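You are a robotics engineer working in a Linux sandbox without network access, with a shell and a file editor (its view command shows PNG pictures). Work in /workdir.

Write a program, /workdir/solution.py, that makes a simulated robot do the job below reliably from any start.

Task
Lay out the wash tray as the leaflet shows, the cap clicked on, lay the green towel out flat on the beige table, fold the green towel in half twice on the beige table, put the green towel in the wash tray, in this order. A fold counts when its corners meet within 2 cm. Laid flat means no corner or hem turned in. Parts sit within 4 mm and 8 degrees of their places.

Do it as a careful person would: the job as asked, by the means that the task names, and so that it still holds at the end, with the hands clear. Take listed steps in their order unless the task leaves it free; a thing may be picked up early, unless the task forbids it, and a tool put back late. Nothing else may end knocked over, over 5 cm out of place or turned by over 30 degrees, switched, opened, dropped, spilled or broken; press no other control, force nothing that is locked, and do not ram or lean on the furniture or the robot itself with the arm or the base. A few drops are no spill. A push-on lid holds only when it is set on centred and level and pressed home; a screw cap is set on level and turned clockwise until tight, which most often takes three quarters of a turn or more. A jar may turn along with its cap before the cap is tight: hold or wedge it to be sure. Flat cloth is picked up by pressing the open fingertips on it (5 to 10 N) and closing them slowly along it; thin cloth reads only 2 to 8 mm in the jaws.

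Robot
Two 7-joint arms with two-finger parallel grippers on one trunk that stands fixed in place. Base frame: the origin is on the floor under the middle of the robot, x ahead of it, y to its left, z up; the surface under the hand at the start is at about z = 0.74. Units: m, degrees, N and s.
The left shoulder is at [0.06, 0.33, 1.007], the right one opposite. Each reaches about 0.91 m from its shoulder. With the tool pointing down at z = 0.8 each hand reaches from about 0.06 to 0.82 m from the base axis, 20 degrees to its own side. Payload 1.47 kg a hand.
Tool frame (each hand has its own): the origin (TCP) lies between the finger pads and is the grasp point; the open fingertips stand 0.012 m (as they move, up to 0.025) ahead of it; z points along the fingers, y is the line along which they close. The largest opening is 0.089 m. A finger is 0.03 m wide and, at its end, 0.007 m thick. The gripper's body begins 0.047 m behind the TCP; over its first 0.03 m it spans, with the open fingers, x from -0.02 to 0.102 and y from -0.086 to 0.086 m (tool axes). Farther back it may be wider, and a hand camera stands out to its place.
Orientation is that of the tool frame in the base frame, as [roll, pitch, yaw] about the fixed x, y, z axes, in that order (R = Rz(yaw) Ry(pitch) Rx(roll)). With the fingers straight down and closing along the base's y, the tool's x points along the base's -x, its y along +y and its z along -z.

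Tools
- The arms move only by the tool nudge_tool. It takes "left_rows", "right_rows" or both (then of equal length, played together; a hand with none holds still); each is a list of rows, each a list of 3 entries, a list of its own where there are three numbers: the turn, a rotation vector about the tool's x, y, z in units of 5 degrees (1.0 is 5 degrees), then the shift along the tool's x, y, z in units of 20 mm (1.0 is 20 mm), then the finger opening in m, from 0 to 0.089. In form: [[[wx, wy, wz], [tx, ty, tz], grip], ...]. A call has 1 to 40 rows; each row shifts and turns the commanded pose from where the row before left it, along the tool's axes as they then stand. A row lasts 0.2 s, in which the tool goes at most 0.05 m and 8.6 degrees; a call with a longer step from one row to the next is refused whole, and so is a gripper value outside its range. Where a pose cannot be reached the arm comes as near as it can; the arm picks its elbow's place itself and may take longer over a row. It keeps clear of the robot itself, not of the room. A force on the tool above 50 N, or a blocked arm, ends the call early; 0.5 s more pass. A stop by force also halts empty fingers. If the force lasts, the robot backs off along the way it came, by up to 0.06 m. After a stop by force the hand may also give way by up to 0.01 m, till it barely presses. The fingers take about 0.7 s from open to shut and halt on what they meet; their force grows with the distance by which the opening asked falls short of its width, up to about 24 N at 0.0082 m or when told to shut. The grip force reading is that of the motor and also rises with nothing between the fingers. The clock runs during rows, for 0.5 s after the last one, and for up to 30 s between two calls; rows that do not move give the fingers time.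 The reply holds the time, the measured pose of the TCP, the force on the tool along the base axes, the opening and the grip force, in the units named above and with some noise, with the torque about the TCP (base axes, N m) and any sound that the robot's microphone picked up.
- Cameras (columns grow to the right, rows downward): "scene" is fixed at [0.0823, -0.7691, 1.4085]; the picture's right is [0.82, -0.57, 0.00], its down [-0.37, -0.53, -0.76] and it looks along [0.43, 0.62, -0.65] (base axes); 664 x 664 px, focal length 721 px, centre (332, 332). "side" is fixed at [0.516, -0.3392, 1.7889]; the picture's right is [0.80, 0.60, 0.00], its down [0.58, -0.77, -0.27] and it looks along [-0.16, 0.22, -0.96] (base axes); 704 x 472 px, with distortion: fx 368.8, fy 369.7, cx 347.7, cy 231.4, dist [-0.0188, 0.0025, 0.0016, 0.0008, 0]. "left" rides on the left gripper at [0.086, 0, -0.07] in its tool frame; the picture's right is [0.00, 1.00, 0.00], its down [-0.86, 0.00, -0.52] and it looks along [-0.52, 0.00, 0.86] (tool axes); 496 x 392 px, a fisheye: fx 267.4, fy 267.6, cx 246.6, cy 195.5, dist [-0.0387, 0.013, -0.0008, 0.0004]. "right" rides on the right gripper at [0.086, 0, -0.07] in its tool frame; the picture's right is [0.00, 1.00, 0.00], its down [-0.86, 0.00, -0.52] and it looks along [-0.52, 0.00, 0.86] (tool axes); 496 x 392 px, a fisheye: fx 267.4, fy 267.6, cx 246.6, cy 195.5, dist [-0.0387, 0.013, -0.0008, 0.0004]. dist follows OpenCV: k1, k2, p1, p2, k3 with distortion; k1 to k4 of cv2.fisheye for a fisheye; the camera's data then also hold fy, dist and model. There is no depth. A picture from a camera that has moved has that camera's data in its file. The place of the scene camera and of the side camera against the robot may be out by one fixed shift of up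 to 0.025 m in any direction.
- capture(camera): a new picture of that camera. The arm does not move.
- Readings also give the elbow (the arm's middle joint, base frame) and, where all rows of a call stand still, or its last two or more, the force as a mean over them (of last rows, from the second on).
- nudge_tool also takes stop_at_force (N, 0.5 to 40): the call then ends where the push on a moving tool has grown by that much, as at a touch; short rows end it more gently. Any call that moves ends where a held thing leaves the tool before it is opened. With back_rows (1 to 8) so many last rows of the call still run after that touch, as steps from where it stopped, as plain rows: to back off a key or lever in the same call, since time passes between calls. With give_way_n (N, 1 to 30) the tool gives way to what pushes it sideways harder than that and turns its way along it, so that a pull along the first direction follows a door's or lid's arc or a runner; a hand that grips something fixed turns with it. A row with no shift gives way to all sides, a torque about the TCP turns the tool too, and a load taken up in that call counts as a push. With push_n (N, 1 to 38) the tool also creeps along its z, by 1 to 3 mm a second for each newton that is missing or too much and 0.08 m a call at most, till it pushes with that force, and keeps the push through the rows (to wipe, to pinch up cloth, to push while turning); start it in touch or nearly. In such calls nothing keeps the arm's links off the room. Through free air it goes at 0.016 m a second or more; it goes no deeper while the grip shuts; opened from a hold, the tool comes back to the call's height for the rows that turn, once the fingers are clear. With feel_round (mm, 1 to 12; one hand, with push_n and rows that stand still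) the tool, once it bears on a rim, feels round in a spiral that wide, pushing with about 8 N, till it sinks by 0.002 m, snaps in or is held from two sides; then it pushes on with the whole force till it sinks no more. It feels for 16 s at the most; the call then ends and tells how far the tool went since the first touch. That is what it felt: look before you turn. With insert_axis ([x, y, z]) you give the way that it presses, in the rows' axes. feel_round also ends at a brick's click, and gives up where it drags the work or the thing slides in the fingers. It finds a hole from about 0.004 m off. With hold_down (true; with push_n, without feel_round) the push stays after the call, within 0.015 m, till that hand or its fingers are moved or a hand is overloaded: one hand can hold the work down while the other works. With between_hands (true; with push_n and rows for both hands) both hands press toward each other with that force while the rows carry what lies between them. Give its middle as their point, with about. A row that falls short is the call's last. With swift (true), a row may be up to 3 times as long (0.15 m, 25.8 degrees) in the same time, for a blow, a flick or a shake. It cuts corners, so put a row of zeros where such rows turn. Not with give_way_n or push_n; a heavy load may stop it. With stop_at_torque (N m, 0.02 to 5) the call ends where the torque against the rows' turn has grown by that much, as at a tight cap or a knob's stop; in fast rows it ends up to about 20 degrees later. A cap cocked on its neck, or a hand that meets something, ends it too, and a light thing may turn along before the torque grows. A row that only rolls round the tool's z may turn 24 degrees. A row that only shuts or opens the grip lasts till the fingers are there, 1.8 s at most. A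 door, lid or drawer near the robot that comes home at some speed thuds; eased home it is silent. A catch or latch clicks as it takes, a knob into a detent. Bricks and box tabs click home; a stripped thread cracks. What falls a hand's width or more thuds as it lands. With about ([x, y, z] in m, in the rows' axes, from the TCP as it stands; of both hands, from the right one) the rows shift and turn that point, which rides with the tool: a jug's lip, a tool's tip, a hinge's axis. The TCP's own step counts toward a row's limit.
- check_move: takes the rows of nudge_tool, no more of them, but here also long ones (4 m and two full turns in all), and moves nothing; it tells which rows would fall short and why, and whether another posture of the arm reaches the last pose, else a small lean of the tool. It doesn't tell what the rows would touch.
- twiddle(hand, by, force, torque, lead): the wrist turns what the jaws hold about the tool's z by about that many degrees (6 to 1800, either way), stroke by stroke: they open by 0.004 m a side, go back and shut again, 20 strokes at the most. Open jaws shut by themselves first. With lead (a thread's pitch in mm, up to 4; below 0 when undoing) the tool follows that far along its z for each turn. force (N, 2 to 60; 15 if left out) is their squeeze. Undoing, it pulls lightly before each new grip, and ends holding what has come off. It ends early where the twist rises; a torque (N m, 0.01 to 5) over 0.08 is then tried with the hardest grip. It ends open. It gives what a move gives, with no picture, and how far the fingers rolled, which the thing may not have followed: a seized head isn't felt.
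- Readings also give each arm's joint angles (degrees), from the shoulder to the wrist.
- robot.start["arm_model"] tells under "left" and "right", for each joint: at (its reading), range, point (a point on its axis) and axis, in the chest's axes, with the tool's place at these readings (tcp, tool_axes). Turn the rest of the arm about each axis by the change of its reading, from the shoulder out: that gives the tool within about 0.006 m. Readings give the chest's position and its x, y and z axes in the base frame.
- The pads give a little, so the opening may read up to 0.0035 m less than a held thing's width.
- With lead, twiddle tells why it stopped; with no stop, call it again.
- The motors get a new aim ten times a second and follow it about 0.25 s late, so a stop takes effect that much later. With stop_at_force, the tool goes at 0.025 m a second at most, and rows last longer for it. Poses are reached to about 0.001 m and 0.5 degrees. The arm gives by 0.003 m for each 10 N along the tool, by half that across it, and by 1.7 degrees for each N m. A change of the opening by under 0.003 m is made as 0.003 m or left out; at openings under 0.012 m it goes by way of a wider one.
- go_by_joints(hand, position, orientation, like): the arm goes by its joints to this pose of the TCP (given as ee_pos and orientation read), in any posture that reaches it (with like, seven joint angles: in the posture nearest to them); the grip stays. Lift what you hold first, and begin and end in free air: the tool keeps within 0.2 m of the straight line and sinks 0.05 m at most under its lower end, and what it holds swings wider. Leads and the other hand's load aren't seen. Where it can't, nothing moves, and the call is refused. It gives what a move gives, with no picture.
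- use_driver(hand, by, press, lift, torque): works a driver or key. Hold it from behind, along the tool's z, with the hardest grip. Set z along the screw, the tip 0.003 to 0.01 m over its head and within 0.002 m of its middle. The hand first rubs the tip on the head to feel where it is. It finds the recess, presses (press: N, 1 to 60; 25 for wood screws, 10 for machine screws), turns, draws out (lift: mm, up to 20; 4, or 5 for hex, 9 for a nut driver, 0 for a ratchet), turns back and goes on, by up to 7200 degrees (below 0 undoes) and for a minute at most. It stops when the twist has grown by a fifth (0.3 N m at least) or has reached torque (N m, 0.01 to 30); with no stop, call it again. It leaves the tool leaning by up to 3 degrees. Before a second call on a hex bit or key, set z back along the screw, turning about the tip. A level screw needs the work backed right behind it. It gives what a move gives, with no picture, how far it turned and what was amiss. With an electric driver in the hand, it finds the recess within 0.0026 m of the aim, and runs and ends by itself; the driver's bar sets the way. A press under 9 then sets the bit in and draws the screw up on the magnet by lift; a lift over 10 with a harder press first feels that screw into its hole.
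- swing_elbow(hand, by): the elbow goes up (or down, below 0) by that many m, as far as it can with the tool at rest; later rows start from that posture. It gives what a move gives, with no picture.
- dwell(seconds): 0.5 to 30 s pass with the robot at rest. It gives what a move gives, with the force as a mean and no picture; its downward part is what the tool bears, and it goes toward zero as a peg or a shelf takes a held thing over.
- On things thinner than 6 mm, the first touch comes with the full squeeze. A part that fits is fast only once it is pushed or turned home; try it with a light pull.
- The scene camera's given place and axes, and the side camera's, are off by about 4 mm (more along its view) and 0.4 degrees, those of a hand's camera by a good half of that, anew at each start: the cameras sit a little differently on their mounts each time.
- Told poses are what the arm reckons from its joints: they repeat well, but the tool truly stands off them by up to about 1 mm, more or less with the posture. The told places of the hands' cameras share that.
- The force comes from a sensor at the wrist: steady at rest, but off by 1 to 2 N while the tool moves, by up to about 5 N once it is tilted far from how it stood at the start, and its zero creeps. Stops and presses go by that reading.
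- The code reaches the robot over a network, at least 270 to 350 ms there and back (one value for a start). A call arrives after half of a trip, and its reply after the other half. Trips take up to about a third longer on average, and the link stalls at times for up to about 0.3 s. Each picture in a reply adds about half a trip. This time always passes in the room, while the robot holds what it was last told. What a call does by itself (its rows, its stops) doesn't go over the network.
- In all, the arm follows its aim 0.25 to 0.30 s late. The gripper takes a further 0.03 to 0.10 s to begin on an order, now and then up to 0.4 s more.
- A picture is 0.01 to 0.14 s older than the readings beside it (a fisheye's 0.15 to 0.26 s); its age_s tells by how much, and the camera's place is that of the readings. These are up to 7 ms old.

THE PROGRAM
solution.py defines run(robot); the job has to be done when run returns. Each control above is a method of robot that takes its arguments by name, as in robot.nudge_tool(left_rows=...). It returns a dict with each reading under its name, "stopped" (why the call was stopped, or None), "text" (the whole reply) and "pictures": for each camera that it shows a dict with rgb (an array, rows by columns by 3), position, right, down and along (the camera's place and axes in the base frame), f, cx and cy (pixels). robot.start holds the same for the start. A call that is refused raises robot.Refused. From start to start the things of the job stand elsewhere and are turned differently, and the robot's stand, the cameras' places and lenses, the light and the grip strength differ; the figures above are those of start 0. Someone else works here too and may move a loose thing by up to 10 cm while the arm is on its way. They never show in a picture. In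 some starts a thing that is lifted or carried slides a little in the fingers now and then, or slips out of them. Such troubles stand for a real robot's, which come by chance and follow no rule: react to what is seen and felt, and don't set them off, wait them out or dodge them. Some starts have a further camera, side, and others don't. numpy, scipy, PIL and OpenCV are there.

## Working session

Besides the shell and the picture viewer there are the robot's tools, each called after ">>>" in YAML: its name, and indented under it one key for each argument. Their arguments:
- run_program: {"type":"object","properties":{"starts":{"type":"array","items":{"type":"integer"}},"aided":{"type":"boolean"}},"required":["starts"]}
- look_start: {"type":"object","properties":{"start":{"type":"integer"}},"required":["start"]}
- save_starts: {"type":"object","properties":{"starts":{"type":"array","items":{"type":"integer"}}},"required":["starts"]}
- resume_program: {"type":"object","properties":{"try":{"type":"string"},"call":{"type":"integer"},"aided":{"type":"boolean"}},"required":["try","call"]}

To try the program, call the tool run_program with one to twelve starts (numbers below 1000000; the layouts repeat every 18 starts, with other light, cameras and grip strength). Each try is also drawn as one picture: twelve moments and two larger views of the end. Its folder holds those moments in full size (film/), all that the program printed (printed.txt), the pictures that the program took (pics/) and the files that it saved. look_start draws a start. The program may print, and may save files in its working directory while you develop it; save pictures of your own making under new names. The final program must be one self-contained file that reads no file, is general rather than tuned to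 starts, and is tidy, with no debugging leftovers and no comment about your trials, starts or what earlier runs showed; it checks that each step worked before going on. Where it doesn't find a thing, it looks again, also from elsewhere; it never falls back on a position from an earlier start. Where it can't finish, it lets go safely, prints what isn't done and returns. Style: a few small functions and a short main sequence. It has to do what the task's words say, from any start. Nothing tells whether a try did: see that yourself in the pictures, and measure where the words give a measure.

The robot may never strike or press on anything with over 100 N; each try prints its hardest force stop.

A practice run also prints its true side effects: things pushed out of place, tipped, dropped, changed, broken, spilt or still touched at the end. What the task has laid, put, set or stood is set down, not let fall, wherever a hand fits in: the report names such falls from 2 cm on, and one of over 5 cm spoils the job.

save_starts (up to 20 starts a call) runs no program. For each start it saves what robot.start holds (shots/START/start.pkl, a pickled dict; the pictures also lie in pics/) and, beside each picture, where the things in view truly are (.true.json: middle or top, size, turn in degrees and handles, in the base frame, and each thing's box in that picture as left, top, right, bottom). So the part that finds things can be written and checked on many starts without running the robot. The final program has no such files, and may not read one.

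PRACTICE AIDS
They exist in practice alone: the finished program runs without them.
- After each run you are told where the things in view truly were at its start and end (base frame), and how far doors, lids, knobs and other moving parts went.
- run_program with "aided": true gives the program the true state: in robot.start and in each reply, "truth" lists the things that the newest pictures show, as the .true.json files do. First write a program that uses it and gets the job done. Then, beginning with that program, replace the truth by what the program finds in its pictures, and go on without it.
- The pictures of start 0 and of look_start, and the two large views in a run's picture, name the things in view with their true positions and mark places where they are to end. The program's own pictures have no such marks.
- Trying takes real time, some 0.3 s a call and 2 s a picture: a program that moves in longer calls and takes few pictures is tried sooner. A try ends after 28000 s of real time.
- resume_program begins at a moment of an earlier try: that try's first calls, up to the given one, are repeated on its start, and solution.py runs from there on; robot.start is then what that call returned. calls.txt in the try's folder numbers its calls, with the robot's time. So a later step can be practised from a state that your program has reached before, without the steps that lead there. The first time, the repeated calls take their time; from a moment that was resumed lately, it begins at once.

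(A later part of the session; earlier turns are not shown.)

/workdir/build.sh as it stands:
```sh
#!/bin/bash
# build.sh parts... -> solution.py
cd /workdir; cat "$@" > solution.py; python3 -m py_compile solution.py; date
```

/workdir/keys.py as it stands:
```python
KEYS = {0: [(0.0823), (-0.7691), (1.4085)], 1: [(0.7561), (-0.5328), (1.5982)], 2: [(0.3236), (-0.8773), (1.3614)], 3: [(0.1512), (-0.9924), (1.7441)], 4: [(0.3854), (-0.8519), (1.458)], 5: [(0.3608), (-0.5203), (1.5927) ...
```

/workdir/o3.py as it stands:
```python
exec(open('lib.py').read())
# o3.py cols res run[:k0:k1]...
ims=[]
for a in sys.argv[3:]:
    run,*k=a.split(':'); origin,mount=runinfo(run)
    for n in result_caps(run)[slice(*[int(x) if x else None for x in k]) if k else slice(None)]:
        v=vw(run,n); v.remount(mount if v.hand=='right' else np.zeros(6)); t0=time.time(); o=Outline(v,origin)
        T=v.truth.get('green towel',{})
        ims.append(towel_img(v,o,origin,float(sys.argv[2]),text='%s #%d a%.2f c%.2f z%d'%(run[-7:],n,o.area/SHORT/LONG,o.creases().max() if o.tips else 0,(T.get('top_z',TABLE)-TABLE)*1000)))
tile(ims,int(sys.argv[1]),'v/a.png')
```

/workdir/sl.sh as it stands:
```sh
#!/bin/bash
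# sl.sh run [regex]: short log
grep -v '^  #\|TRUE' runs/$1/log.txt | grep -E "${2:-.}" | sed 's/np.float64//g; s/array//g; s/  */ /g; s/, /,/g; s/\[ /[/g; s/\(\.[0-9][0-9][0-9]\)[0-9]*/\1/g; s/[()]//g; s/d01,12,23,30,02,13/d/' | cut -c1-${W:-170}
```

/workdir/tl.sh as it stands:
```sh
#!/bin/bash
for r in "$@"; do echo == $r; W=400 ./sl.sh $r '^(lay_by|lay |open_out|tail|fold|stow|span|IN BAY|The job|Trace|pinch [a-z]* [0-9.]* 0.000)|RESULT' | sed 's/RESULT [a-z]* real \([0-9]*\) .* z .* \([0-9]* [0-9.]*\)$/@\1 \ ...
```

>>> run_program:
  starts: [38,40,44,29,33,35]
  aided: true

```text
start 38: the program ran to its end; ended at 841 s after 389 calls; force stops 0; side effects: none; picture: runs/022_start38/film.png
truly, at the start (base frame, m): white soap dish middle [0.517, -0.094, 0.749], turned 129.0 degrees; pink soap middle [0.63, -0.05, 0.753], turned -67.0 degrees; orange hand scrubber middle [0.719, 0.065, 0.755], turned -66.0 degrees; yellow lotion bottle middle [0.665, 0.193, 0.793], turned -108.0 degrees; white push cap middle [0.628, -0.159, 0.751], turned -112.0 degrees; green towel middle [0.395, 0.036, 0.763], its own corners [[0.404, 0.023, 0.743], [0.356, -0.074, 0.751], [0.348, 0.12, 0.743], [0.509, -0.004, 0.744]], 24% lying open; beige table top [0.547, 0.183, 0.74], turned 90.0 degrees; wash tray top [0.351, -0.39, 0.746], turned 90.0 degrees; pink fridge bottle middle [0.445, 0.26, 0.815], turned 90.0 degrees; pink fridge bottle middle [0.54, 0.26, 0.815], turned 90.0 degrees; steel brush cup middle [0.35, 0.25, 0.77], turned -90.0 degrees; wash tray middle [0.395, -0.39, 0.754], turned -90.0 degrees; short bottle brush middle [0.272, 0.295, 0.806], turned -90.0 degrees; pink fridge bottle middle [0.54, 0.35, 0.815], turned 90.0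 degrees; small yellow funnel middle [0.35, 0.34, 0.775], turned 90.0 degrees; small yellow funnel middle [0.445, 0.35, 0.775], turned 90.0 degrees
truly, at the end (base frame, m): white soap dish middle [0.503, -0.305, 0.769], turned 90.0 degrees; pink soap middle [0.503, -0.306, 0.777], turned -90.0 degrees; orange hand scrubber middle [0.504, -0.398, 0.773], turned -90.0 degrees; yellow lotion bottle middle [0.504, -0.48, 0.801], turned -90.0 degrees; white push cap middle [0.504, -0.48, 0.853], turned -95.0 degrees; green towel middle [0.347, -0.371, 0.759], its own corners [[0.288, -0.282, 0.761], [0.28, -0.292, 0.769], [0.3, -0.257, 0.75], [0.278, -0.275, 0.749]], 25% lying open; beige table top [0.547, 0.183, 0.74], turned 90.0 degrees; wash tray top [0.353, -0.39, 0.746], turned 90.0 degrees; pink fridge bottle middle [0.445, 0.26, 0.815], turned 90.0 degrees; black funnel peg middle [0.295, 0.425, 0.795], turned -90.0 degrees; pink fridge bottle middle [0.54, 0.35, 0.815], turned 90.0 degrees; black funnel peg middle [0.295, 0.48, 0.795], turned -90.0 degrees; small yellow funnel middle [0.35, 0.34, 0.775], turned 90.0 degrees; short bottle brush middle [0.272, 0.295, 0.806], turned -90.0 degrees; white bottle peg middle [0.295, 0.54, 0.803], turned -90.0 degrees; small yellow funnel middle [0.445, 0.35, 0.775], turned 90.0 degrees

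start 40: the program ran to its end; ended at 1219 s after 515 calls; force stops 0; side effects: dr cup was pushed out of place; picture: runs/022_start40/film.png
truly, at the start (base frame, m): white soap dish middle [0.57, -0.219, 0.749], turned 161.0 degrees; pink soap middle [0.862, -0.022, 0.753], turned -93.0 degrees; orange hand scrubber middle [0.654, 0.01, 0.755], turned -104.0 degrees; yellow lotion bottle middle [0.757, 0.058, 0.793], turned 47.0 degrees; white push cap middle [0.711, -0.078, 0.751], turned -62.0 degrees; green towel middle [0.445, -0.024, 0.761], its own corners [[0.448, -0.047, 0.743], [0.383, -0.134, 0.751], [0.428, 0.036, 0.743], [0.564, -0.083, 0.749]], 27% lying open; beige table top [0.647, 0.133, 0.74], turned 90.0 degrees; wash tray top [0.451, -0.44, 0.746], turned 90.0 degrees; pink fridge bottle middle [0.545, 0.21, 0.815], turned 90.0 degrees; wash tray middle [0.495, -0.44, 0.754], turned -90.0 degrees; short bottle brush middle [0.372, 0.245, 0.806], turned -90.0 degrees; steel brush cup middle [0.45, 0.2, 0.77], turned -90.0 degrees; small yellow funnel middle [0.45, 0.29, 0.775], turned 90.0 degrees; pink fridge bottle middle [0.64, 0.21, 0.815], turned 90.0 degrees; black funnel peg middle [0.395, 0.375, 0.795], turned -90.0 degrees; small yellow funnel middle [0.545, 0.3, 0.775], turned 90.0 degrees
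truly, at the end (base frame, m):

start 44: the program ran to its end; ended at 1322 s after 567 calls; force stops 0; side effects: none; picture: runs/022_start44/film.png
truly, at the start (base frame, m): white soap dish middle [0.613, -0.126, 0.749], turned -86.0 degrees; pink soap middle [0.651, 0.224, 0.753], turned 96.0 degrees; orange hand scrubber middle [0.502, -0.085, 0.755], turned -26.0 degrees; yellow lotion bottle middle [0.631, 0.126, 0.793], turned -151.0 degrees; white push cap middle [0.731, 0.064, 0.751], turned 82.0 degrees; green towel middle [0.374, 0.087, 0.766], its own corners [[0.378, 0.074, 0.743], [0.318, -0.015, 0.749], [0.366, 0.163, 0.743], [0.482, 0.036, 0.743]], 23% lying open; beige table top [0.597, 0.233, 0.74], turned 90.0 degrees; wash tray top [0.401, -0.34, 0.746], turned 90.0 degrees; pink fridge bottle middle [0.495, 0.31, 0.815], turned 90.0 degrees; pink fridge bottle middle [0.59, 0.31, 0.815], turned 90.0 degrees; steel brush cup middle [0.4, 0.3, 0.77], turned -90.0 degrees; short bottle brush middle [0.322, 0.345, 0.806], turned -90.0 degrees; wash tray middle [0.445, -0.34, 0.754], turned -90.0 degrees; pink fridge bottle middle [0.59, 0.4, 0.815], turned 90.0 degrees; small yellow funnel middle [0.4, 0.39, 0.775], turned 90.0 degrees; small yellow funnel middle [0.495, 0.4, 0.775], turned 90.0 degrees
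truly, at the end (base frame, m): white soap dish middle [0.552, -0.255, 0.769], turned -90.0 degrees; pink soap middle [0.551, -0.254, 0.777], turned 90.0 degrees; orange hand scrubber middle [0.554, -0.348, 0.773], turned 90.0 degrees; yellow lotion bottle middle [0.553, -0.429, 0.801], turned -90.0 degrees; white push cap middle [0.553, -0.429, 0.853], turned 89.0 degrees; green towel middle [0.4, -0.322, 0.759], its own corners [[0.335, -0.226, 0.76], [0.325, -0.236, 0.77], [0.341, -0.229, 0.749], [0.334, -0.231, 0.752]], 27% lying open; beige table top [0.597, 0.233, 0.74], turned 90.0 degrees; wash tray top [0.402, -0.34, 0.746], turned 90.0 degrees; pink fridge bottle middle [0.495, 0.31, 0.815], turned 90.0 degrees; black funnel peg middle [0.345, 0.475, 0.795], turned -90.0 degrees; short bottle brush middle [0.322, 0.345, 0.806], turned -90.0 degrees; small yellow funnel middle [0.4, 0.39, 0.775], turned 90.0 degrees; black funnel peg middle [0.345, 0.53, 0.795], turned -90.0 degrees; steel brush cup middle [0.4, 0.3, 0.77], turned -90.0 degrees; pink fridge bottle middle [0.59, 0.4, 0.815], turned 90.0 degrees; small yellow funnel middle [0.495, 0.4, 0.775], turned 90.0 degrees

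start 29: the program ran to its end; ended at 1253 s after 520 calls; force stops 0; side effects: none; picture: runs/022_start29/film.png
truly, at the start (base frame, m): white soap dish middle [0.502, -0.132, 0.749], turned -99.0 degrees; pink soap middle [0.658, 0.016, 0.753], turned -110.0 degrees; orange hand scrubber middle [0.798, 0.063, 0.755], turned 128.0 degrees; yellow lotion bottle middle [0.745, 0.203, 0.793], turned 105.0 degrees; white push cap middle [0.762, -0.02, 0.751], turned -54.0 degrees; green towel middle [0.443, 0.064, 0.765], its own corners [[0.426, 0.044, 0.743], [0.371, -0.03, 0.75], [0.455, 0.159, 0.743], [0.519, -0.002, 0.745]], 23% lying open; beige table top [0.647, 0.183, 0.74], turned 90.0 degrees; wash tray top [0.451, -0.39, 0.746], turned 90.0 degrees; pink fridge bottle middle [0.545, 0.26, 0.815], turned 90.0 degrees; steel brush cup middle [0.45, 0.25, 0.77], turned -90.0 degrees; short bottle brush middle [0.372, 0.295, 0.806], turned -90.0 degrees; pink fridge bottle middle [0.64, 0.26, 0.815], turned 90.0 degrees; small yellow funnel middle [0.45, 0.34, 0.775], turned 90.0 degrees; pink fridge bottle middle [0.64, 0.35, 0.815], turned 90.0 degrees; small yellow funnel middle [0.545, 0.35, 0.775], turned 90.0 degrees; black funnel peg middle [0.395, 0.425, 0.795], turned -90.0 degrees
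truly, at the end (base frame, m): white soap dish middle [0.602, -0.305, 0.769], turned -90.0 degrees; pink soap middle [0.602, -0.307, 0.777], turned -90.0 degrees; orange hand scrubber middle [0.604, -0.399, 0.773], turned 90.0 degrees; yellow lotion bottle middle [0.604, -0.48, 0.801], turned -90.0 degrees; white push cap middle [0.604, -0.48, 0.853], turned -43.0 degrees; green towel middle [0.421, 0.095, 0.753], its own corners [[0.354, 0.188, 0.754], [0.354, 0.185, 0.76], [0.349, 0.186, 0.743], [0.359, 0.189, 0.749]], 26% lying open; beige table top [0.647, 0.183, 0.74], turned 90.0 degrees; wash tray top [0.452, -0.391, 0.746], turned 90.0 degrees; black funnel peg middle [0.395, 0.425, 0.795], turned -90.0 degrees; black funnel peg middle [0.395, 0.48, 0.795], turned -90.0 degrees; short bottle brush middle [0.372, 0.295, 0.806], turned -90.0 degrees; white bottle peg middle [0.395, 0.54, 0.803], turned -90.0 degrees; small yellow funnel middle [0.45, 0.34, 0.775], turned 90.0 degrees; pink fridge bottle middle [0.545, 0.26, 0.815], turned 90.0 degrees; white bottle peg middle [0.395, 0.605, 0.803], turned -90.0 degrees; steel brush cup middle [0.45, 0.25, 0.77], turned -90.0 degrees

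start 33: the program ran to its end; ended at 850 s after 382 calls; force stops 0; side effects: none; picture: runs/022_start33/film.png
truly, at the start (base frame, m): white soap dish middle [0.586, -0.116, 0.749], turned 8.0 degrees; pink soap middle [0.569, 0.136, 0.753], turned -162.0 degrees; orange hand scrubber middle [0.577, 0.042, 0.755], turned -90.0 degrees; yellow lotion bottle middle [0.713, 0.164, 0.793], turned -31.0 degrees; white push cap middle [0.44, 0.228, 0.751], turned -151.0 degrees; green towel middle [0.313, 0.087, 0.764], its own corners [[0.318, 0.073, 0.743], [0.255, -0.011, 0.754], [0.29, 0.169, 0.743], [0.43, 0.042, 0.743]], 22% lying open; beige table top [0.548, 0.233, 0.74], turned 90.0 degrees; wash tray top [0.351, -0.34, 0.746], turned 90.0 degrees; pink fridge bottle middle [0.445, 0.31, 0.815], turned 90.0 degrees; pink fridge bottle middle [0.54, 0.31, 0.815], turned 90.0 degrees; steel brush cup middle [0.35, 0.3, 0.77], turned -90.0 degrees; pink fridge bottle middle [0.54, 0.4, 0.815], turned 90.0 degrees; short bottle brush middle [0.272, 0.345, 0.806], turned -90.0 degrees; small yellow funnel middle [0.35, 0.39, 0.775], turned 90.0 degrees; small yellow funnel middle [0.445, 0.4, 0.775], turned 90.0 degrees; wash tray middle [0.395, -0.34, 0.754], turned -90.0 degrees
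truly, at the end (base frame, m): white soap dish middle [0.5, -0.254, 0.769], turned 90.0 degrees; pink soap middle [0.5, -0.256, 0.777], turned 90.0 degrees; orange hand scrubber middle [0.502, -0.349, 0.773], turned -89.0 degrees; yellow lotion bottle middle [0.503, -0.43, 0.801], turned -89.0 degrees; white push cap middle [0.503, -0.43, 0.853], turned 30.0 degrees; green towel middle [0.344, -0.324, 0.759], its own corners [[0.277, -0.226, 0.76], [0.273, -0.236, 0.764], [0.285, -0.231, 0.749], [0.274, -0.233, 0.753]], 26% lying open; beige table top [0.548, 0.233, 0.74], turned 90.0 degrees; wash tray top [0.352, -0.341, 0.746], turned 90.0 degrees; pink fridge bottle middle [0.445, 0.31, 0.815], turned 90.0 degrees; pink fridge bottle middle [0.54, 0.4, 0.815], turned 90.0 degrees; black funnel peg middle [0.295, 0.475, 0.795], turned -90.0 degrees; short bottle brush middle [0.272, 0.345, 0.806], turned -90.0 degrees; small yellow funnel middle [0.35, 0.39, 0.775], turned 90.0 degrees; pink fridge bottle middle [0.54, 0.31, 0.815], turned 90.0 degrees; steel brush cup middle [0.35, 0.311, 0.77], turned -91.0 degrees; small yellow funnel middle [0.445, 0.4, 0.775], turned 90.0 degrees

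start 35: the program ran to its end; ended at 908 s after 397 calls; force stops 0; side effects: none; picture: runs/022_start35/film.png
truly, at the start (base frame, m): white soap dish middle [0.477, -0.015, 0.749], turned 143.0 degrees; pink soap middle [0.659, 0.322, 0.753], turned 48.0 degrees; orange hand scrubber middle [0.592, 0.107, 0.755], turned -120.0 degrees; yellow lotion bottle middle [0.743, 0.092, 0.793], turned -112.0 degrees; white push cap middle [0.56, 0.208, 0.751], turned -164.0 degrees; green towel middle [0.329, 0.128, 0.762], its own corners [[0.323, 0.107, 0.743], [0.254, 0.036, 0.751], [0.342, 0.224, 0.743], [0.435, 0.051, 0.744]], 26% lying open; beige table top [0.547, 0.283, 0.74], turned 90.0 degrees; wash tray top [0.351, -0.29, 0.746], turned 90.0 degrees; pink fridge bottle middle [0.445, 0.36, 0.815], turned 90.0 degrees; pink fridge bottle middle [0.54, 0.36, 0.815], turned 90.0 degrees; wash tray middle [0.395, -0.29, 0.754], turned -90.0 degrees; steel brush cup middle [0.35, 0.35, 0.77], turned -90.0 degrees; pink fridge bottle middle [0.54, 0.45, 0.815], turned 90.0 degrees; short bottle brush middle [0.272, 0.395, 0.806], turned -90.0 degrees; wash tray leaflet middle [0.749, -0.245, 0.873], turned -90.0 degrees; small yellow funnel middle [0.35, 0.44, 0.775], turned 90.0 degrees
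truly, at the end (base frame, m): white soap dish middle [0.501, -0.205, 0.769], turned 90.0 degrees; pink soap middle [0.501, -0.205, 0.777], turned 90.0 degrees; orange hand scrubber middle [0.502, -0.297, 0.773], turned -90.0 degrees; yellow lotion bottle middle [0.502, -0.38, 0.801], turned -91.0 degrees; white push cap middle [0.502, -0.38, 0.853], turned -164.0 degrees; green towel middle [0.343, -0.27, 0.759], its own corners [[0.279, -0.185, 0.771], [0.281, -0.169, 0.762], [0.275, -0.174, 0.755], [0.285, -0.175, 0.749]], 25% lying open; beige table top [0.547, 0.283, 0.74], turned 90.0 degrees; wash tray top [0.351, -0.29, 0.746], turned 90.0 degrees; pink fridge bottle middle [0.445, 0.36, 0.815], turned 90.0 degrees; pink fridge bottle middle [0.54, 0.36, 0.815], turned 90.0 degrees; pink fridge bottle middle [0.54, 0.45, 0.815], turned 90.0 degrees; short bottle brush middle [0.272, 0.395, 0.806], turned -90.0 degrees; steel brush cup middle [0.35, 0.351, 0.77], turned -90.0 degrees; small yellow funnel middle [0.35, 0.44, 0.775], turned 90.0 degrees; black funnel peg middle [0.295, 0.525, 0.795], turned -90.0 degrees; small yellow funnel middle [0.445, 0.45, 0.775], turned 90.0 degrees
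```

```bash
cd /workdir; ./tl.sh 022_start{38,40,44,29,33,35}
```

```text
== 022_start38

663 76 .24 | oo left [-.039 .316] 72 0,-93 | tail [-.120,.297],88,-119,1,.270 | 
838 90 .29 | oo left [-.121 .300] 83 0,-124 | tail [-.039,.212],88,-73,1,.350 | span .460 | lay 1 .372 .06 | 
1088 31 .5 | lay_by [[.135 ,.164],[.124 ,.605]] [46,1.0,91] | span .434 | lay 1.0 .372 .06 | 
1244 37 .58 | lay_by [[.149,.181],[-.087,.488]] [37,-1.0,127] | span .358 | lay -1.0 .353 .06 | 
1397 7 .97 | fold {'right': 0,-93,'left': 30,86} | 
1526 19 .49 | fold {'left': 0,-179} | 
1608 45 .26 | stow 0,-174 | 
1699 49 .25 | IN BAY False | 
== 022_start40

714 63 .27 | oo left [.067 .356] 49 35,-21 | tail [-.110,.202],88,-102,1,.360 | span .459 | lay 1 .372 .06 | 
956 46 .43 | lay_by [[.113,.168],[-.040,.517]] [23,1.0,113] | span .374 | lay 1.0 .369 .06 | 
1150 39 .73 | lay_by [[-.132,.254],[-.059,.653]] [45,-1.0,79] | span .459 | lay -1.0 .372 .06 | 
1317 51 .37 | oo right [.161 .340] 84 0,228 | tail [-.051,.347],58,71,1,.161 | 
1504 81 .16 | oo left [-.075 .375] 148 0,142 | tail [-.067,.488],67,-76,1,.078 | 
1697 62 .23 | oo left [-.053 .514] 101 0,162 | tail [-.046 ,.274],93,-52,1,.291 | span .394 | lay 1 .372 .06 | 
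2052 37 .35 | lay_by [[.119,.183],[.078,.595]] [40,1.0,95] | span .383 | lay 1.0 .372 .06 | 
2223 38 .39 | lay_by [[.025,.134],[.087,.601]] [189,-1.0,82] | span .433 | lay -1.0 .372 .06 | 
2458 42 .46 | lay_by [[-.083,.142],[.097,.454]] [101,1.0,59] | span .337 | lay 1.0 .332 .06 | 
2702 29 .82 | lay_by [[.115,.177],[.126,.564]] [1.581,1.0,88] | span .351 | lay 1.0 .346 .06 | 
2929 25 .88 | lay_by [[.103,.176],[.128,.566]] [3.588,1.0,86] | span .358 | lay 1.0 .353 .06 | The job is not finished: dev time limit. | 
== 022_start44

823 82 .23 | oo left [-.134 .327] 67 0,-110 | tail [-.047,.302],79,-93,1,.264 | 
1043 69 .28 | oo left [-.050 .302] 80 0,-94 | tail [-.093,.247],74,-115,1,.314 | span .385 | lay 1 .372 .06 | 
1312 33 .49 | lay_by [[.114,.172],[.113,.596]] [45,1.0,90] | span .421 | lay 1.0 .372 .06 | 
1492 35 .53 | lay_by [[.121,.182],[-.091,.427]] [41,-1.0,131] | span .298 | lay -1.0 .293 .06 | 
1725 37 .72 | lay_by [[-.114,.212],[-.129,.544]] [2.523,-1.0,92] | span .304 | lay -1.0 .299 .06 | 
1931 32 .73 | lay_by [[-.110,.211],[-.126,.544]] [2.867,-1.0,92] | span .295 | lay -1.0 .290 .06 | 
2093 31 .78 | lay_by [[-.144,.213 ],[-.126,.538]] [3.127,-1.0,86] | span .291 | lay -1.0 .286 .06 | 
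2275 29 .8 | lay_by [[.159,.237 ],[.146,.554]] [2.279,1.0,92] | span .286 | lay 1.0 .281 .06 | 
2433 35 .84 | lay_by [[-.138,.184],[-.144,.540]] [.952,-1.0,90] | span .338 | lay -1.0 .333 .06 | 
2601 11 .99 | lay_by [[-.127,.178],[-.126 ,.563]] [.207,-1.0,89] | span .356 | lay -1.0 .351 .06 | 
2755 11 .99 | fold {'right': 0,-90,'left': 0,89} | 
2908 21 .51 | fold {'left': 88,-176} | 
3000 43 .27 | stow 0,-173 | 
3099 45 .27 | IN BAY True | 
== 022_start29

619 70 .23 | oo left [-.131 .364] 68 0,-118 | tail [-.113,.272],90,-103,1,.289 | 
808 75 .34 | oo left [-.113 .275] 92 0,-105 | tail [-.069,.214],87,-65,1,.348 | span .458 | lay 1 .372 .06 | 
1060 31 .49 | lay_by [[.110,.157],[.098,.605]] [142,1.0,91] | span .435 | lay 1.0 .372 .06 | 
1235 34 .53 | lay_by [[.105,.178],[.129,.630]] [225,1.0,86] | span .448 | lay 1.0 .372 .06 | 
1413 30 .54 | lay_by [[.104,.173 ],[.134,.622]] [195,1.0,86] | span .444 | lay 1.0 .372 .06 | 
1598 28 .56 | oo left [-.093 .333] 92 0,-170 | tail [-.082 ,.348],96,-88,-1,.214 | 
1770 66 .23 | oo left [-.085 .342] 87 0,-100 | 
1857 78 .23 | oo left [-.050 .399] 61 0,90 | tail [-.139,.246 ],92,-86,1,.319 | span .391 | lay 1 .372 .06 | 
2102 45 .56 | lay_by [[.099,.154],[-.087,.454]] [32,-1.0,122] | span .352 | lay -1.0 .347 .06 | 
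2277 29 .84 | lay_by [[-.122,.174],[-.122,.576]] [.043,-1.0,90] | span .365 | lay -1.0 .360 .06 | 
2433 25 .92 | lay_by [[-.122,.184],[-.123,.589]] [.099,-1.0,90] | span .374 | lay -1.0 .369 .06 | 
2580 23 .85 | lay_by [[.071,.148],[.137,.539]] [24,1.0,80] | span .354 | lay 1.0 .349 .06 | 
2775 13 1.0 | fold {'right': 0,-93,'left': 0,86} | 
2918 24 .52 | fold {'left': 66,-180} | The job is not finished: dev time limit. | 
== 022_start33

707 83 .22 | oo left [-.149 .332] 76 0,-113 | tail [-.100,.281],90,-127,1,.282 | 
898 57 .35 | oo left [-.100 .279] 92 0,-128 | tail [-.071 ,.178],87,-82,1,.383 | span .456 | lay 1 .372 .06 | 
1136 29 .55 | lay_by [[.132,.152],[-.083,.470]] [69,-1.0,124] | span .362 | lay -1.0 .357 .06 | 
1315 9 .98 | fold {'right': 0,-91,'left': 39,88} | 
1466 21 .51 | fold {'left': 0,-178} | 
1582 41 .27 | stow 0,-175 | 
1665 46 .26 | IN BAY True | 
== 022_start35

640 74 .26 | oo left [-.149 .327] 75 0,-121 | tail [-.032,.270],40,-96,1,.293 | 
822 64 .3 | oo left [-.034 .27 ] 41 0,-100 | tail [-.083,.239],105,-126,1,.323 | span .405 | lay 1 .372 .06 | 
1094 33 .52 | lay_by [[.175 ,.178],[.192,.575]] [2.529,1.0,87] | span .418 | lay 1.0 .372 .06 | 
1264 34 .52 | lay_by [[-.079,.264],[.150,.584]] [71,-1.0,54] | span .352 | lay -1.0 .347 .06 | 
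1443 30 .84 | lay_by [[-.094,.184],[-.082,.577 ]] [1.735,-1.0,88] | span .345 | lay -1.0 .340 .06 | 
1653 11 .97 | fold {'right': 0,-91,'left': 30,88} | 
1810 20 .5 | fold {'left': 6.667,-177} | 
1909 43 .27 | stow 0,-175 | 
2012 46 .25 | IN BAY True | 
```

```bash
cd /workdir && python3 o3.py 7 0.0024 022_start38:2:5 022_start35:2:6 022_start29:2:6 022_start29:8:11 022_start44:2:9 022_start40:1:4 022_start40:6:10
```

```text
(no output)
```

View /workdir/v/a.png

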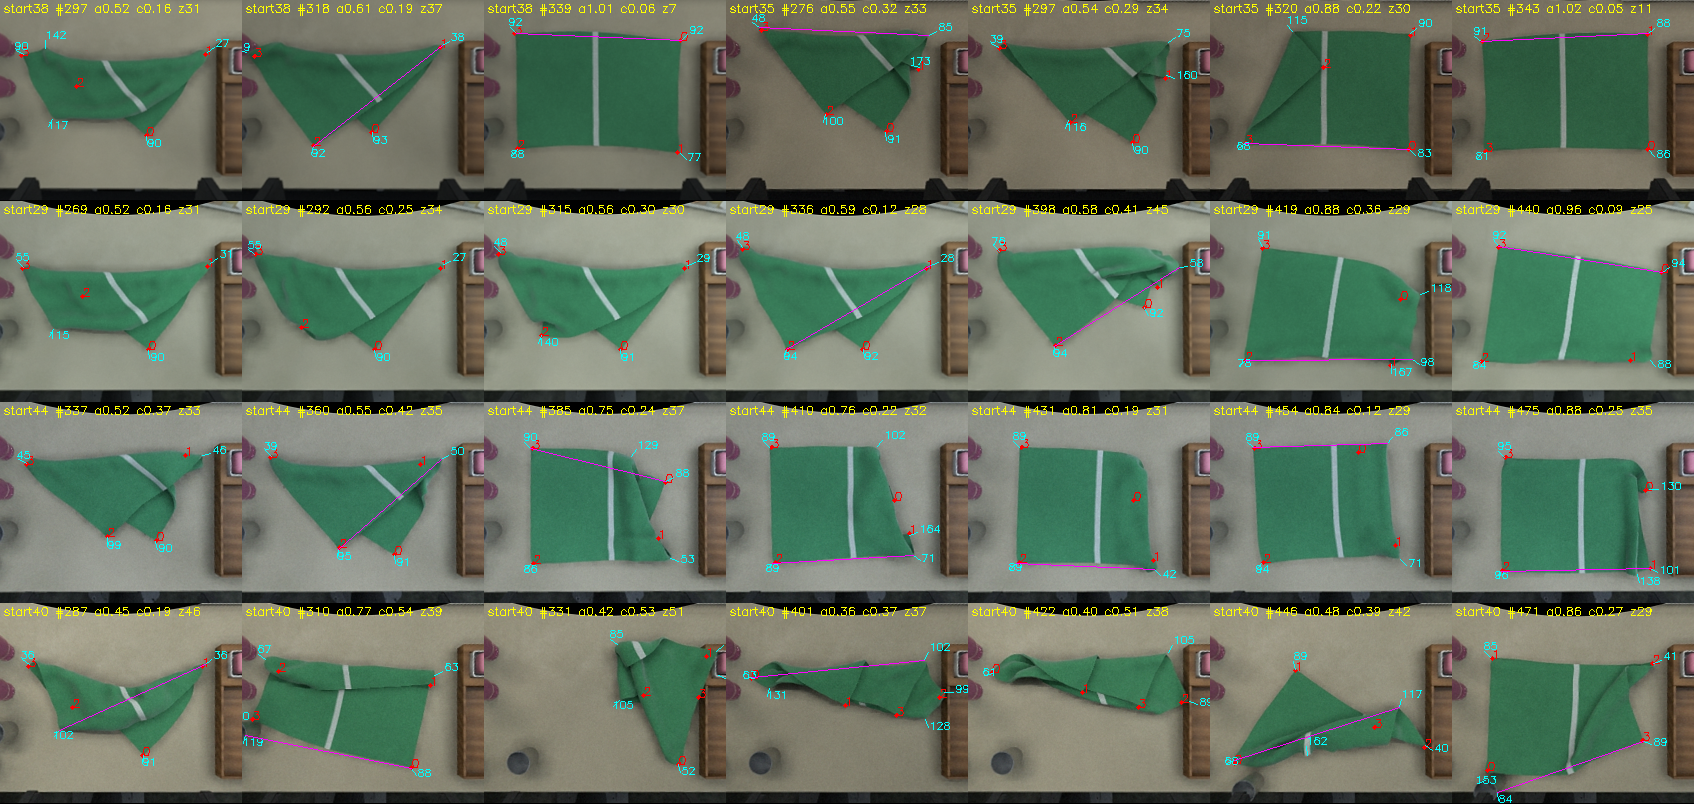

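```bash
cd /workdir && cat > fl.sh <<'E'
#!/bin/bash
for r in "$@"; do echo == $r; W=260 ./sl.sh $r | awk '/^RESULT/{last=$0} /^corners/{lc=$0} /^fold/&&!p{p=1; print last; print lc} p{print}' | grep -v 'SEEN\|WIPE\|^pinch weak' | awk '!(/^corners/ && $0==prev){print} {prev=$0}' | sed 's/RESULT [a-z]* real/R/; s/ d \[.*//; s/\([0-9][0-9]\)\.[0-9]*/\1/g'; done
E
chmod +x fl.sh; ./fl.sh 022_start{38,44,33,35,29}
```

```text
== 022_start38
R 1397 [[161,190],[-106,197],[-98,581],[178,588]] z [3,3,3,5]
corners 0 -2 [[0.279,0.27 ],[0.385,0.399],1.008] [84,5,90,2,77,7,88,3]
fold {'right': 0,-93,'left': 30,86}
pinch right 0.046 0.004 28 0.026
pinch left 0.046 0.004 27 0.029
 PINCHED [[124,193,8],[-106,197,3],[-87,588,3],[151,578,3]] top 21 {'l': [139,546,29],'r': [123,208,27]}
 ARC [[-58,209,24],[-106,197,3],[-93,588,3],[-35,575,16]] top 35 {'l': [-56,552,44],'r': [-60,222,43]}
R 1526 [[-98,210],[-106,197],[-92,588],[-113,582]] z [17,3,3,3]
corners 1 1 [[0.145,0.138],[0.394,0.408],0.523] [93,4,81,6,80,4,88,3]
fold {'left': 0,-179}
pinch left 0.052 0.008 21 0.030
 PINCHED [[-94,237,37],[-92,204,3],[-92,587,3],[-113,581,3]] top 37 {'l': [-46,231,31]}
 ARC [[-97,564,50],[-101,524,32],[-93,588,3],[-113,583,3]] top 59 {'l': [-47,547,55]}
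R 1608 [[-100,586],[-108,580],[-93,588],[-113,583]] z [14,22,3,3]
corners 2 5 [[0.137,0.149],[0.200,0.208],0.281] [89,5,82,8,91,5,89,5]
stow 0,-174
pinch right 0.072 0.014 23 0.034
 PINCHED [[-100,588,14],[-108,581,22],[-92,590,3],[-113,585,3]] top 48 {'r': [-32,450,35]}
R 1699 [[-108,107],[-116,97],[-96,132],[-118,114]] z [21,29,10,9]
corners 2 -1 [[0.143,0.136],[0.177,0.185],0.259] [128,3,94,2,84,3,87,7]
IN BAY False
END real 1706
== 022_start44
R 2755 [[133,175],[-133,174],[-145,558],[131,570]] z [3,3,8,6]
corners 0 2 [[0.279,0.268],[0.393,0.400],1.028] [91,2,95,2,81,6,89,5]
fold {'right': 0,-90,'left': 0,89}
pinch right 0.046 0.005 16 0.029
pinch left 0.046 0.004 27 0.029
 PINCHED [[94,175,3],[-133,173,3],[-136,564,8],[100,561,2]] top 19 {'l': [91,551,30],'r': [94,192,30]}
 ARC [[-87,181,18],[-133,173,3],[-140,562,10],[-84,552,14]] top 36 {'l': [-102,552,42],'r': [-87,198,45]}
R 2908 [[-131,182],[-131,171],[-141,563],[-149,561]] z [18,3,6,9]
corners 1 3 [[0.142,0.139],[0.400,0.417],0.528] [83,6,85,3,85,2,80,6]
fold {'left': 88,-176}
pinch left 0.052 0.010 26 0.030
 PINCHED [[-127,202,41],[-112,176,3],[-140,560,6],[-148,558,9]] top 41 {'l': [-73,208,30]}
 ARC [[-145,545,59],[-135,505,28],[-142,568,6],[-150,566,9]] top 59 {'l': [-91,536,55]}
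R 3000 [[-151,575],[-156,562],[-142,568],[-151,567]] z [13,32,3,6]
corners 2 7 [[0.146 ,0.147],[0.212 ,0.210],0.303] [91,4,104,6,85,5,94,3]
stow 0,-173
pinch right 0.072 0.018 24 0.034
 PINCHED [[-152,579,13],[-157,566,28],[-142,572,3],[-151,571,6]] top 49 {'r': [-77,438,35]}
R 3099 [[-112,112],[-122,102],[-106,109],[-113,107]] z [20,30,9,12]
corners 2 2 [[0.148 ,0.149],[0.189,0.182],0.272] [94,8,91,7,86,4,85,4]
in bay -0.125 0.026 -0.085 0.116
IN BAY True
END real 3107
== 022_start33
R 1315 [[179,195],[-94,198],[-95,583],[178,593]] z [3,4,3,3]
corners 0 0 [[0.274,0.278],[0.392,0.400],1.017] [85,3,89,2,81,6,90,3]
fold {'right': 0,-91,'left': 39,88}
pinch right 0.046 0.004 27 0.028
pinch left 0.046 0.004 28 0.029
 PINCHED [[140,197,7],[-93,196,4],[-88,590,3],[158,586,3]] top 20 {'l': [138,553,29],'r': [141,214,29]}
 ARC [[-51,206,22],[-92,197,4],[-92,590,3],[-30,593,16]] top 35 {'l': [-50,557,43],'r': [-51,224,44]}
R 1466 [[-89,206],[-92,197],[-92,590],[-103,585]] z [18,4,3,6]
corners 1 2 [[0.143,0.141],[0.397,0.414],0.530] [86,5,84,6,86,4,86,5]
fold {'left': 0,-178}
pinch left 0.052 0.008 14 0.030
 PINCHED [[-88,230,39],[-78,207,3],[-92,587,3],[-102,582,6]] top 39 {'l': [-32,232,30]}
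 ARC [[-99,563,61],[-93,533,33],[-92,596,3],[-103,592,6]] top 66 {'l': [-42,556,56]}
R 1582 [[-101,602],[-104,592],[-92,596],[-103,592]] z [13,18,3,6]
corners 2 5 [[0.141,0.145],[0.215,0.212],0.297] [94,4,91,4,90,5,94,4]
stow 0,-175
pinch right 0.072 0.018 25 0.034
 PINCHED [[-102,605,13],[-104,594,18],[-93,599,3],[-104,595,6]] top 48 {'r': [-25,460,34]}
R 1665 [[-119,115],[-123,105],[-111,110],[-122,108]] z [20,24,9,13]
corners 2 1 [[0.142,0.143],[0.203,0.186],0.272] [93,6,93,8,86,5,91,3]
in bay -0.125 0.021 -0.085 0.118
IN BAY True
END real 1671
== 022_start35
R 1653 [[-98,191],[177,191],[160,587],[-103,579]] z [3,9,3,7]
corners 0 1 [[0.266,0.279],[0.400,0.399],1.024] [82,4,93,3,83,4,90,1]
fold {'right': 0,-91,'left': 30,88}
pinch right 0.046 0.005 14 0.029
pinch left 0.046 0.005 16 0.029
 PINCHED [[-93,187,3],[140,192,11],[143,580,3],[-100,582,6]] top 24 {'l': [122,550,29],'r': [140,212,29]}
 ARC [[-93,188,3],[-54,198,26],[-38,586,13],[-104,581,6]] top 39 {'l': [-58,556,45],'r': [-54,218,44]}
R 1810 [[-93,187],[-96,197],[-114,580],[-104,581]] z [3,16,9,3]
corners 1 3 [[0.146,0.141],[0.398,0.416],0.538] [88,3,82,4,88,3,80,6]
fold {'left': 6.667,-177}
pinch left 0.052 0.007 12 0.030
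 PINCHED [[-84,199,7],[-90,212,40],[-114,574,9],[-104,574,3]] top 40 {'l': [-35,224,30]}
 ARC [[-102,522,34],[-109,553,64],[-115,584,9],[-105,584,3]] top 64 {'l': [-50,545,56]}
R 1909 [[-111,578],[-111,594],[-115,584],[-105,584]] z [24,15,8,3]
corners 2 5 [[0.143,0.144],[0.214,0.217 ],0.291] [92,5,86,6,91,4,86,6]
stow 0,-175
pinch right 0.072 0.016 18 0.034
 PINCHED [[-108,581,25],[-108,598,15],[-113,588,8],[-103,588,3]] top 45 {'r': [-34,449,34]}
R 2012 [[-117,104],[-115,120],[-121,115],[-111,114]] z [31,22,15,9]
corners 2 -1 [[0.140,0.142],[0.203,0.189],0.260] [88,4,95,1,80,5,89,6]
in bay -0.122 0.020 -0.081 0.122
IN BAY True
END real 2019
== 022_start29
R 2775 [[126,179],[-144,183],[-144,578],[130,570]] z [3,13,3,3]
corners 0 0 [[0.278,0.275],[0.399,0.403],1.037] [86,4,84,3,95,2,84,6]
fold {'right': 0,-93,'left': 0,86}
pinch right 0.046 0.004 28 0.028
pinch left 0.046 0.004 28 0.027
 PINCHED [[86,181,5],[-142,183,13],[-141,579,3],[91,573,5]] top 20 {'l': [90,555,28],'r': [87,193,29]}
 ARC [[-98,196,19],[-137,181,13],[-144,579,3],[-98,583,20]] top 34 {'l': [-101,566,42],'r': [-98,208,43]}
R 2918 [[-135,194],[-139,181],[-145,578],[-133,581]] z [24,10,3,17]
corners 1 0 [[0.139,0.142],[0.402,0.416 ],0.543] [86,9,83,6,89,4,79,5]
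fold {'left': 66,-180}
pinch left 0.052 0.007 15 0.030
 PINCHED [[-139,210,31],[-128,184,3],[-146,573,3],[-134,575,17]] top 36 {'l': [-81,213,30]}
 ARC [[-142,553,51],[-133,512,29],[-148,577,3],[-138,579,12]] top 62 {'l': [-82,540,55]}
The job is not finished: dev time limit.
END real 3007
```

```bash
cd /workdir; ls; wc -l src/*.py; cat mk.sh mkx.sh; ls runs | tail -30
```

```text
__pycache__
base.py
bases.py
build.sh
e1.py
e2.py
e3.py
ea.py
eb.py
ec.py
ef.py
eg.py
eh.py
fake.py
fl.sh
hang.py
keys.py
lg.sh
lib.py
m.py
mk.sh
mkbases.py
mkstate.py
mkx.sh
mont.py
mv.py
o1.py
o2.py
o3.py
pics
reach.py
runs
shots
sl.sh
smoke.sh
solution.py
src
src_017
start0
state.py
summ.py
summ2.py
t1.py
t10.py
t11.py
t12.py
t13.py
t14.py
t15.py
t2.py
t3.py
t4.py
t5.py
t6.py
t7.py
t8.py
tails.py
tails2.py
tl.py
tl.sh
tw.py
v
  191 src/cam.py
   38 src/dev.py
   22 src/head.py
   11 src/main.py
  160 src/motion.py
  106 src/outline.py
  297 src/parts.py
  161 src/room.py
    8 src/shapes.py
  376 src/towel.py
  200 src/towel_old.py
 1570 total
#!/bin/bash
cd /workdir; ./build.sh src/{head,motion,cam,shapes,room,parts,outline,towel,main,dev}.py keys.py tw.py ${1:-ef.py}
#!/bin/bash
cd /workdir; ./build.sh src/{head,motion,cam,shapes,room,parts,outline,towel,main,dev}.py tw.py state.py ${1:-eh.py}
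016_start17
016_start2
016_start3
016_start4
017_start0
017_start12
017_start17
017_start2
017_start3
017_start4
018_start0
018_start1
018_start10
018_start13
018_start5
018_start7
019_start20
019_start22
019_start23
019_start24
019_start26
019_start27
020_start27
021_start27
022_start29
022_start33
022_start35
022_start38
022_start40
022_start44
```

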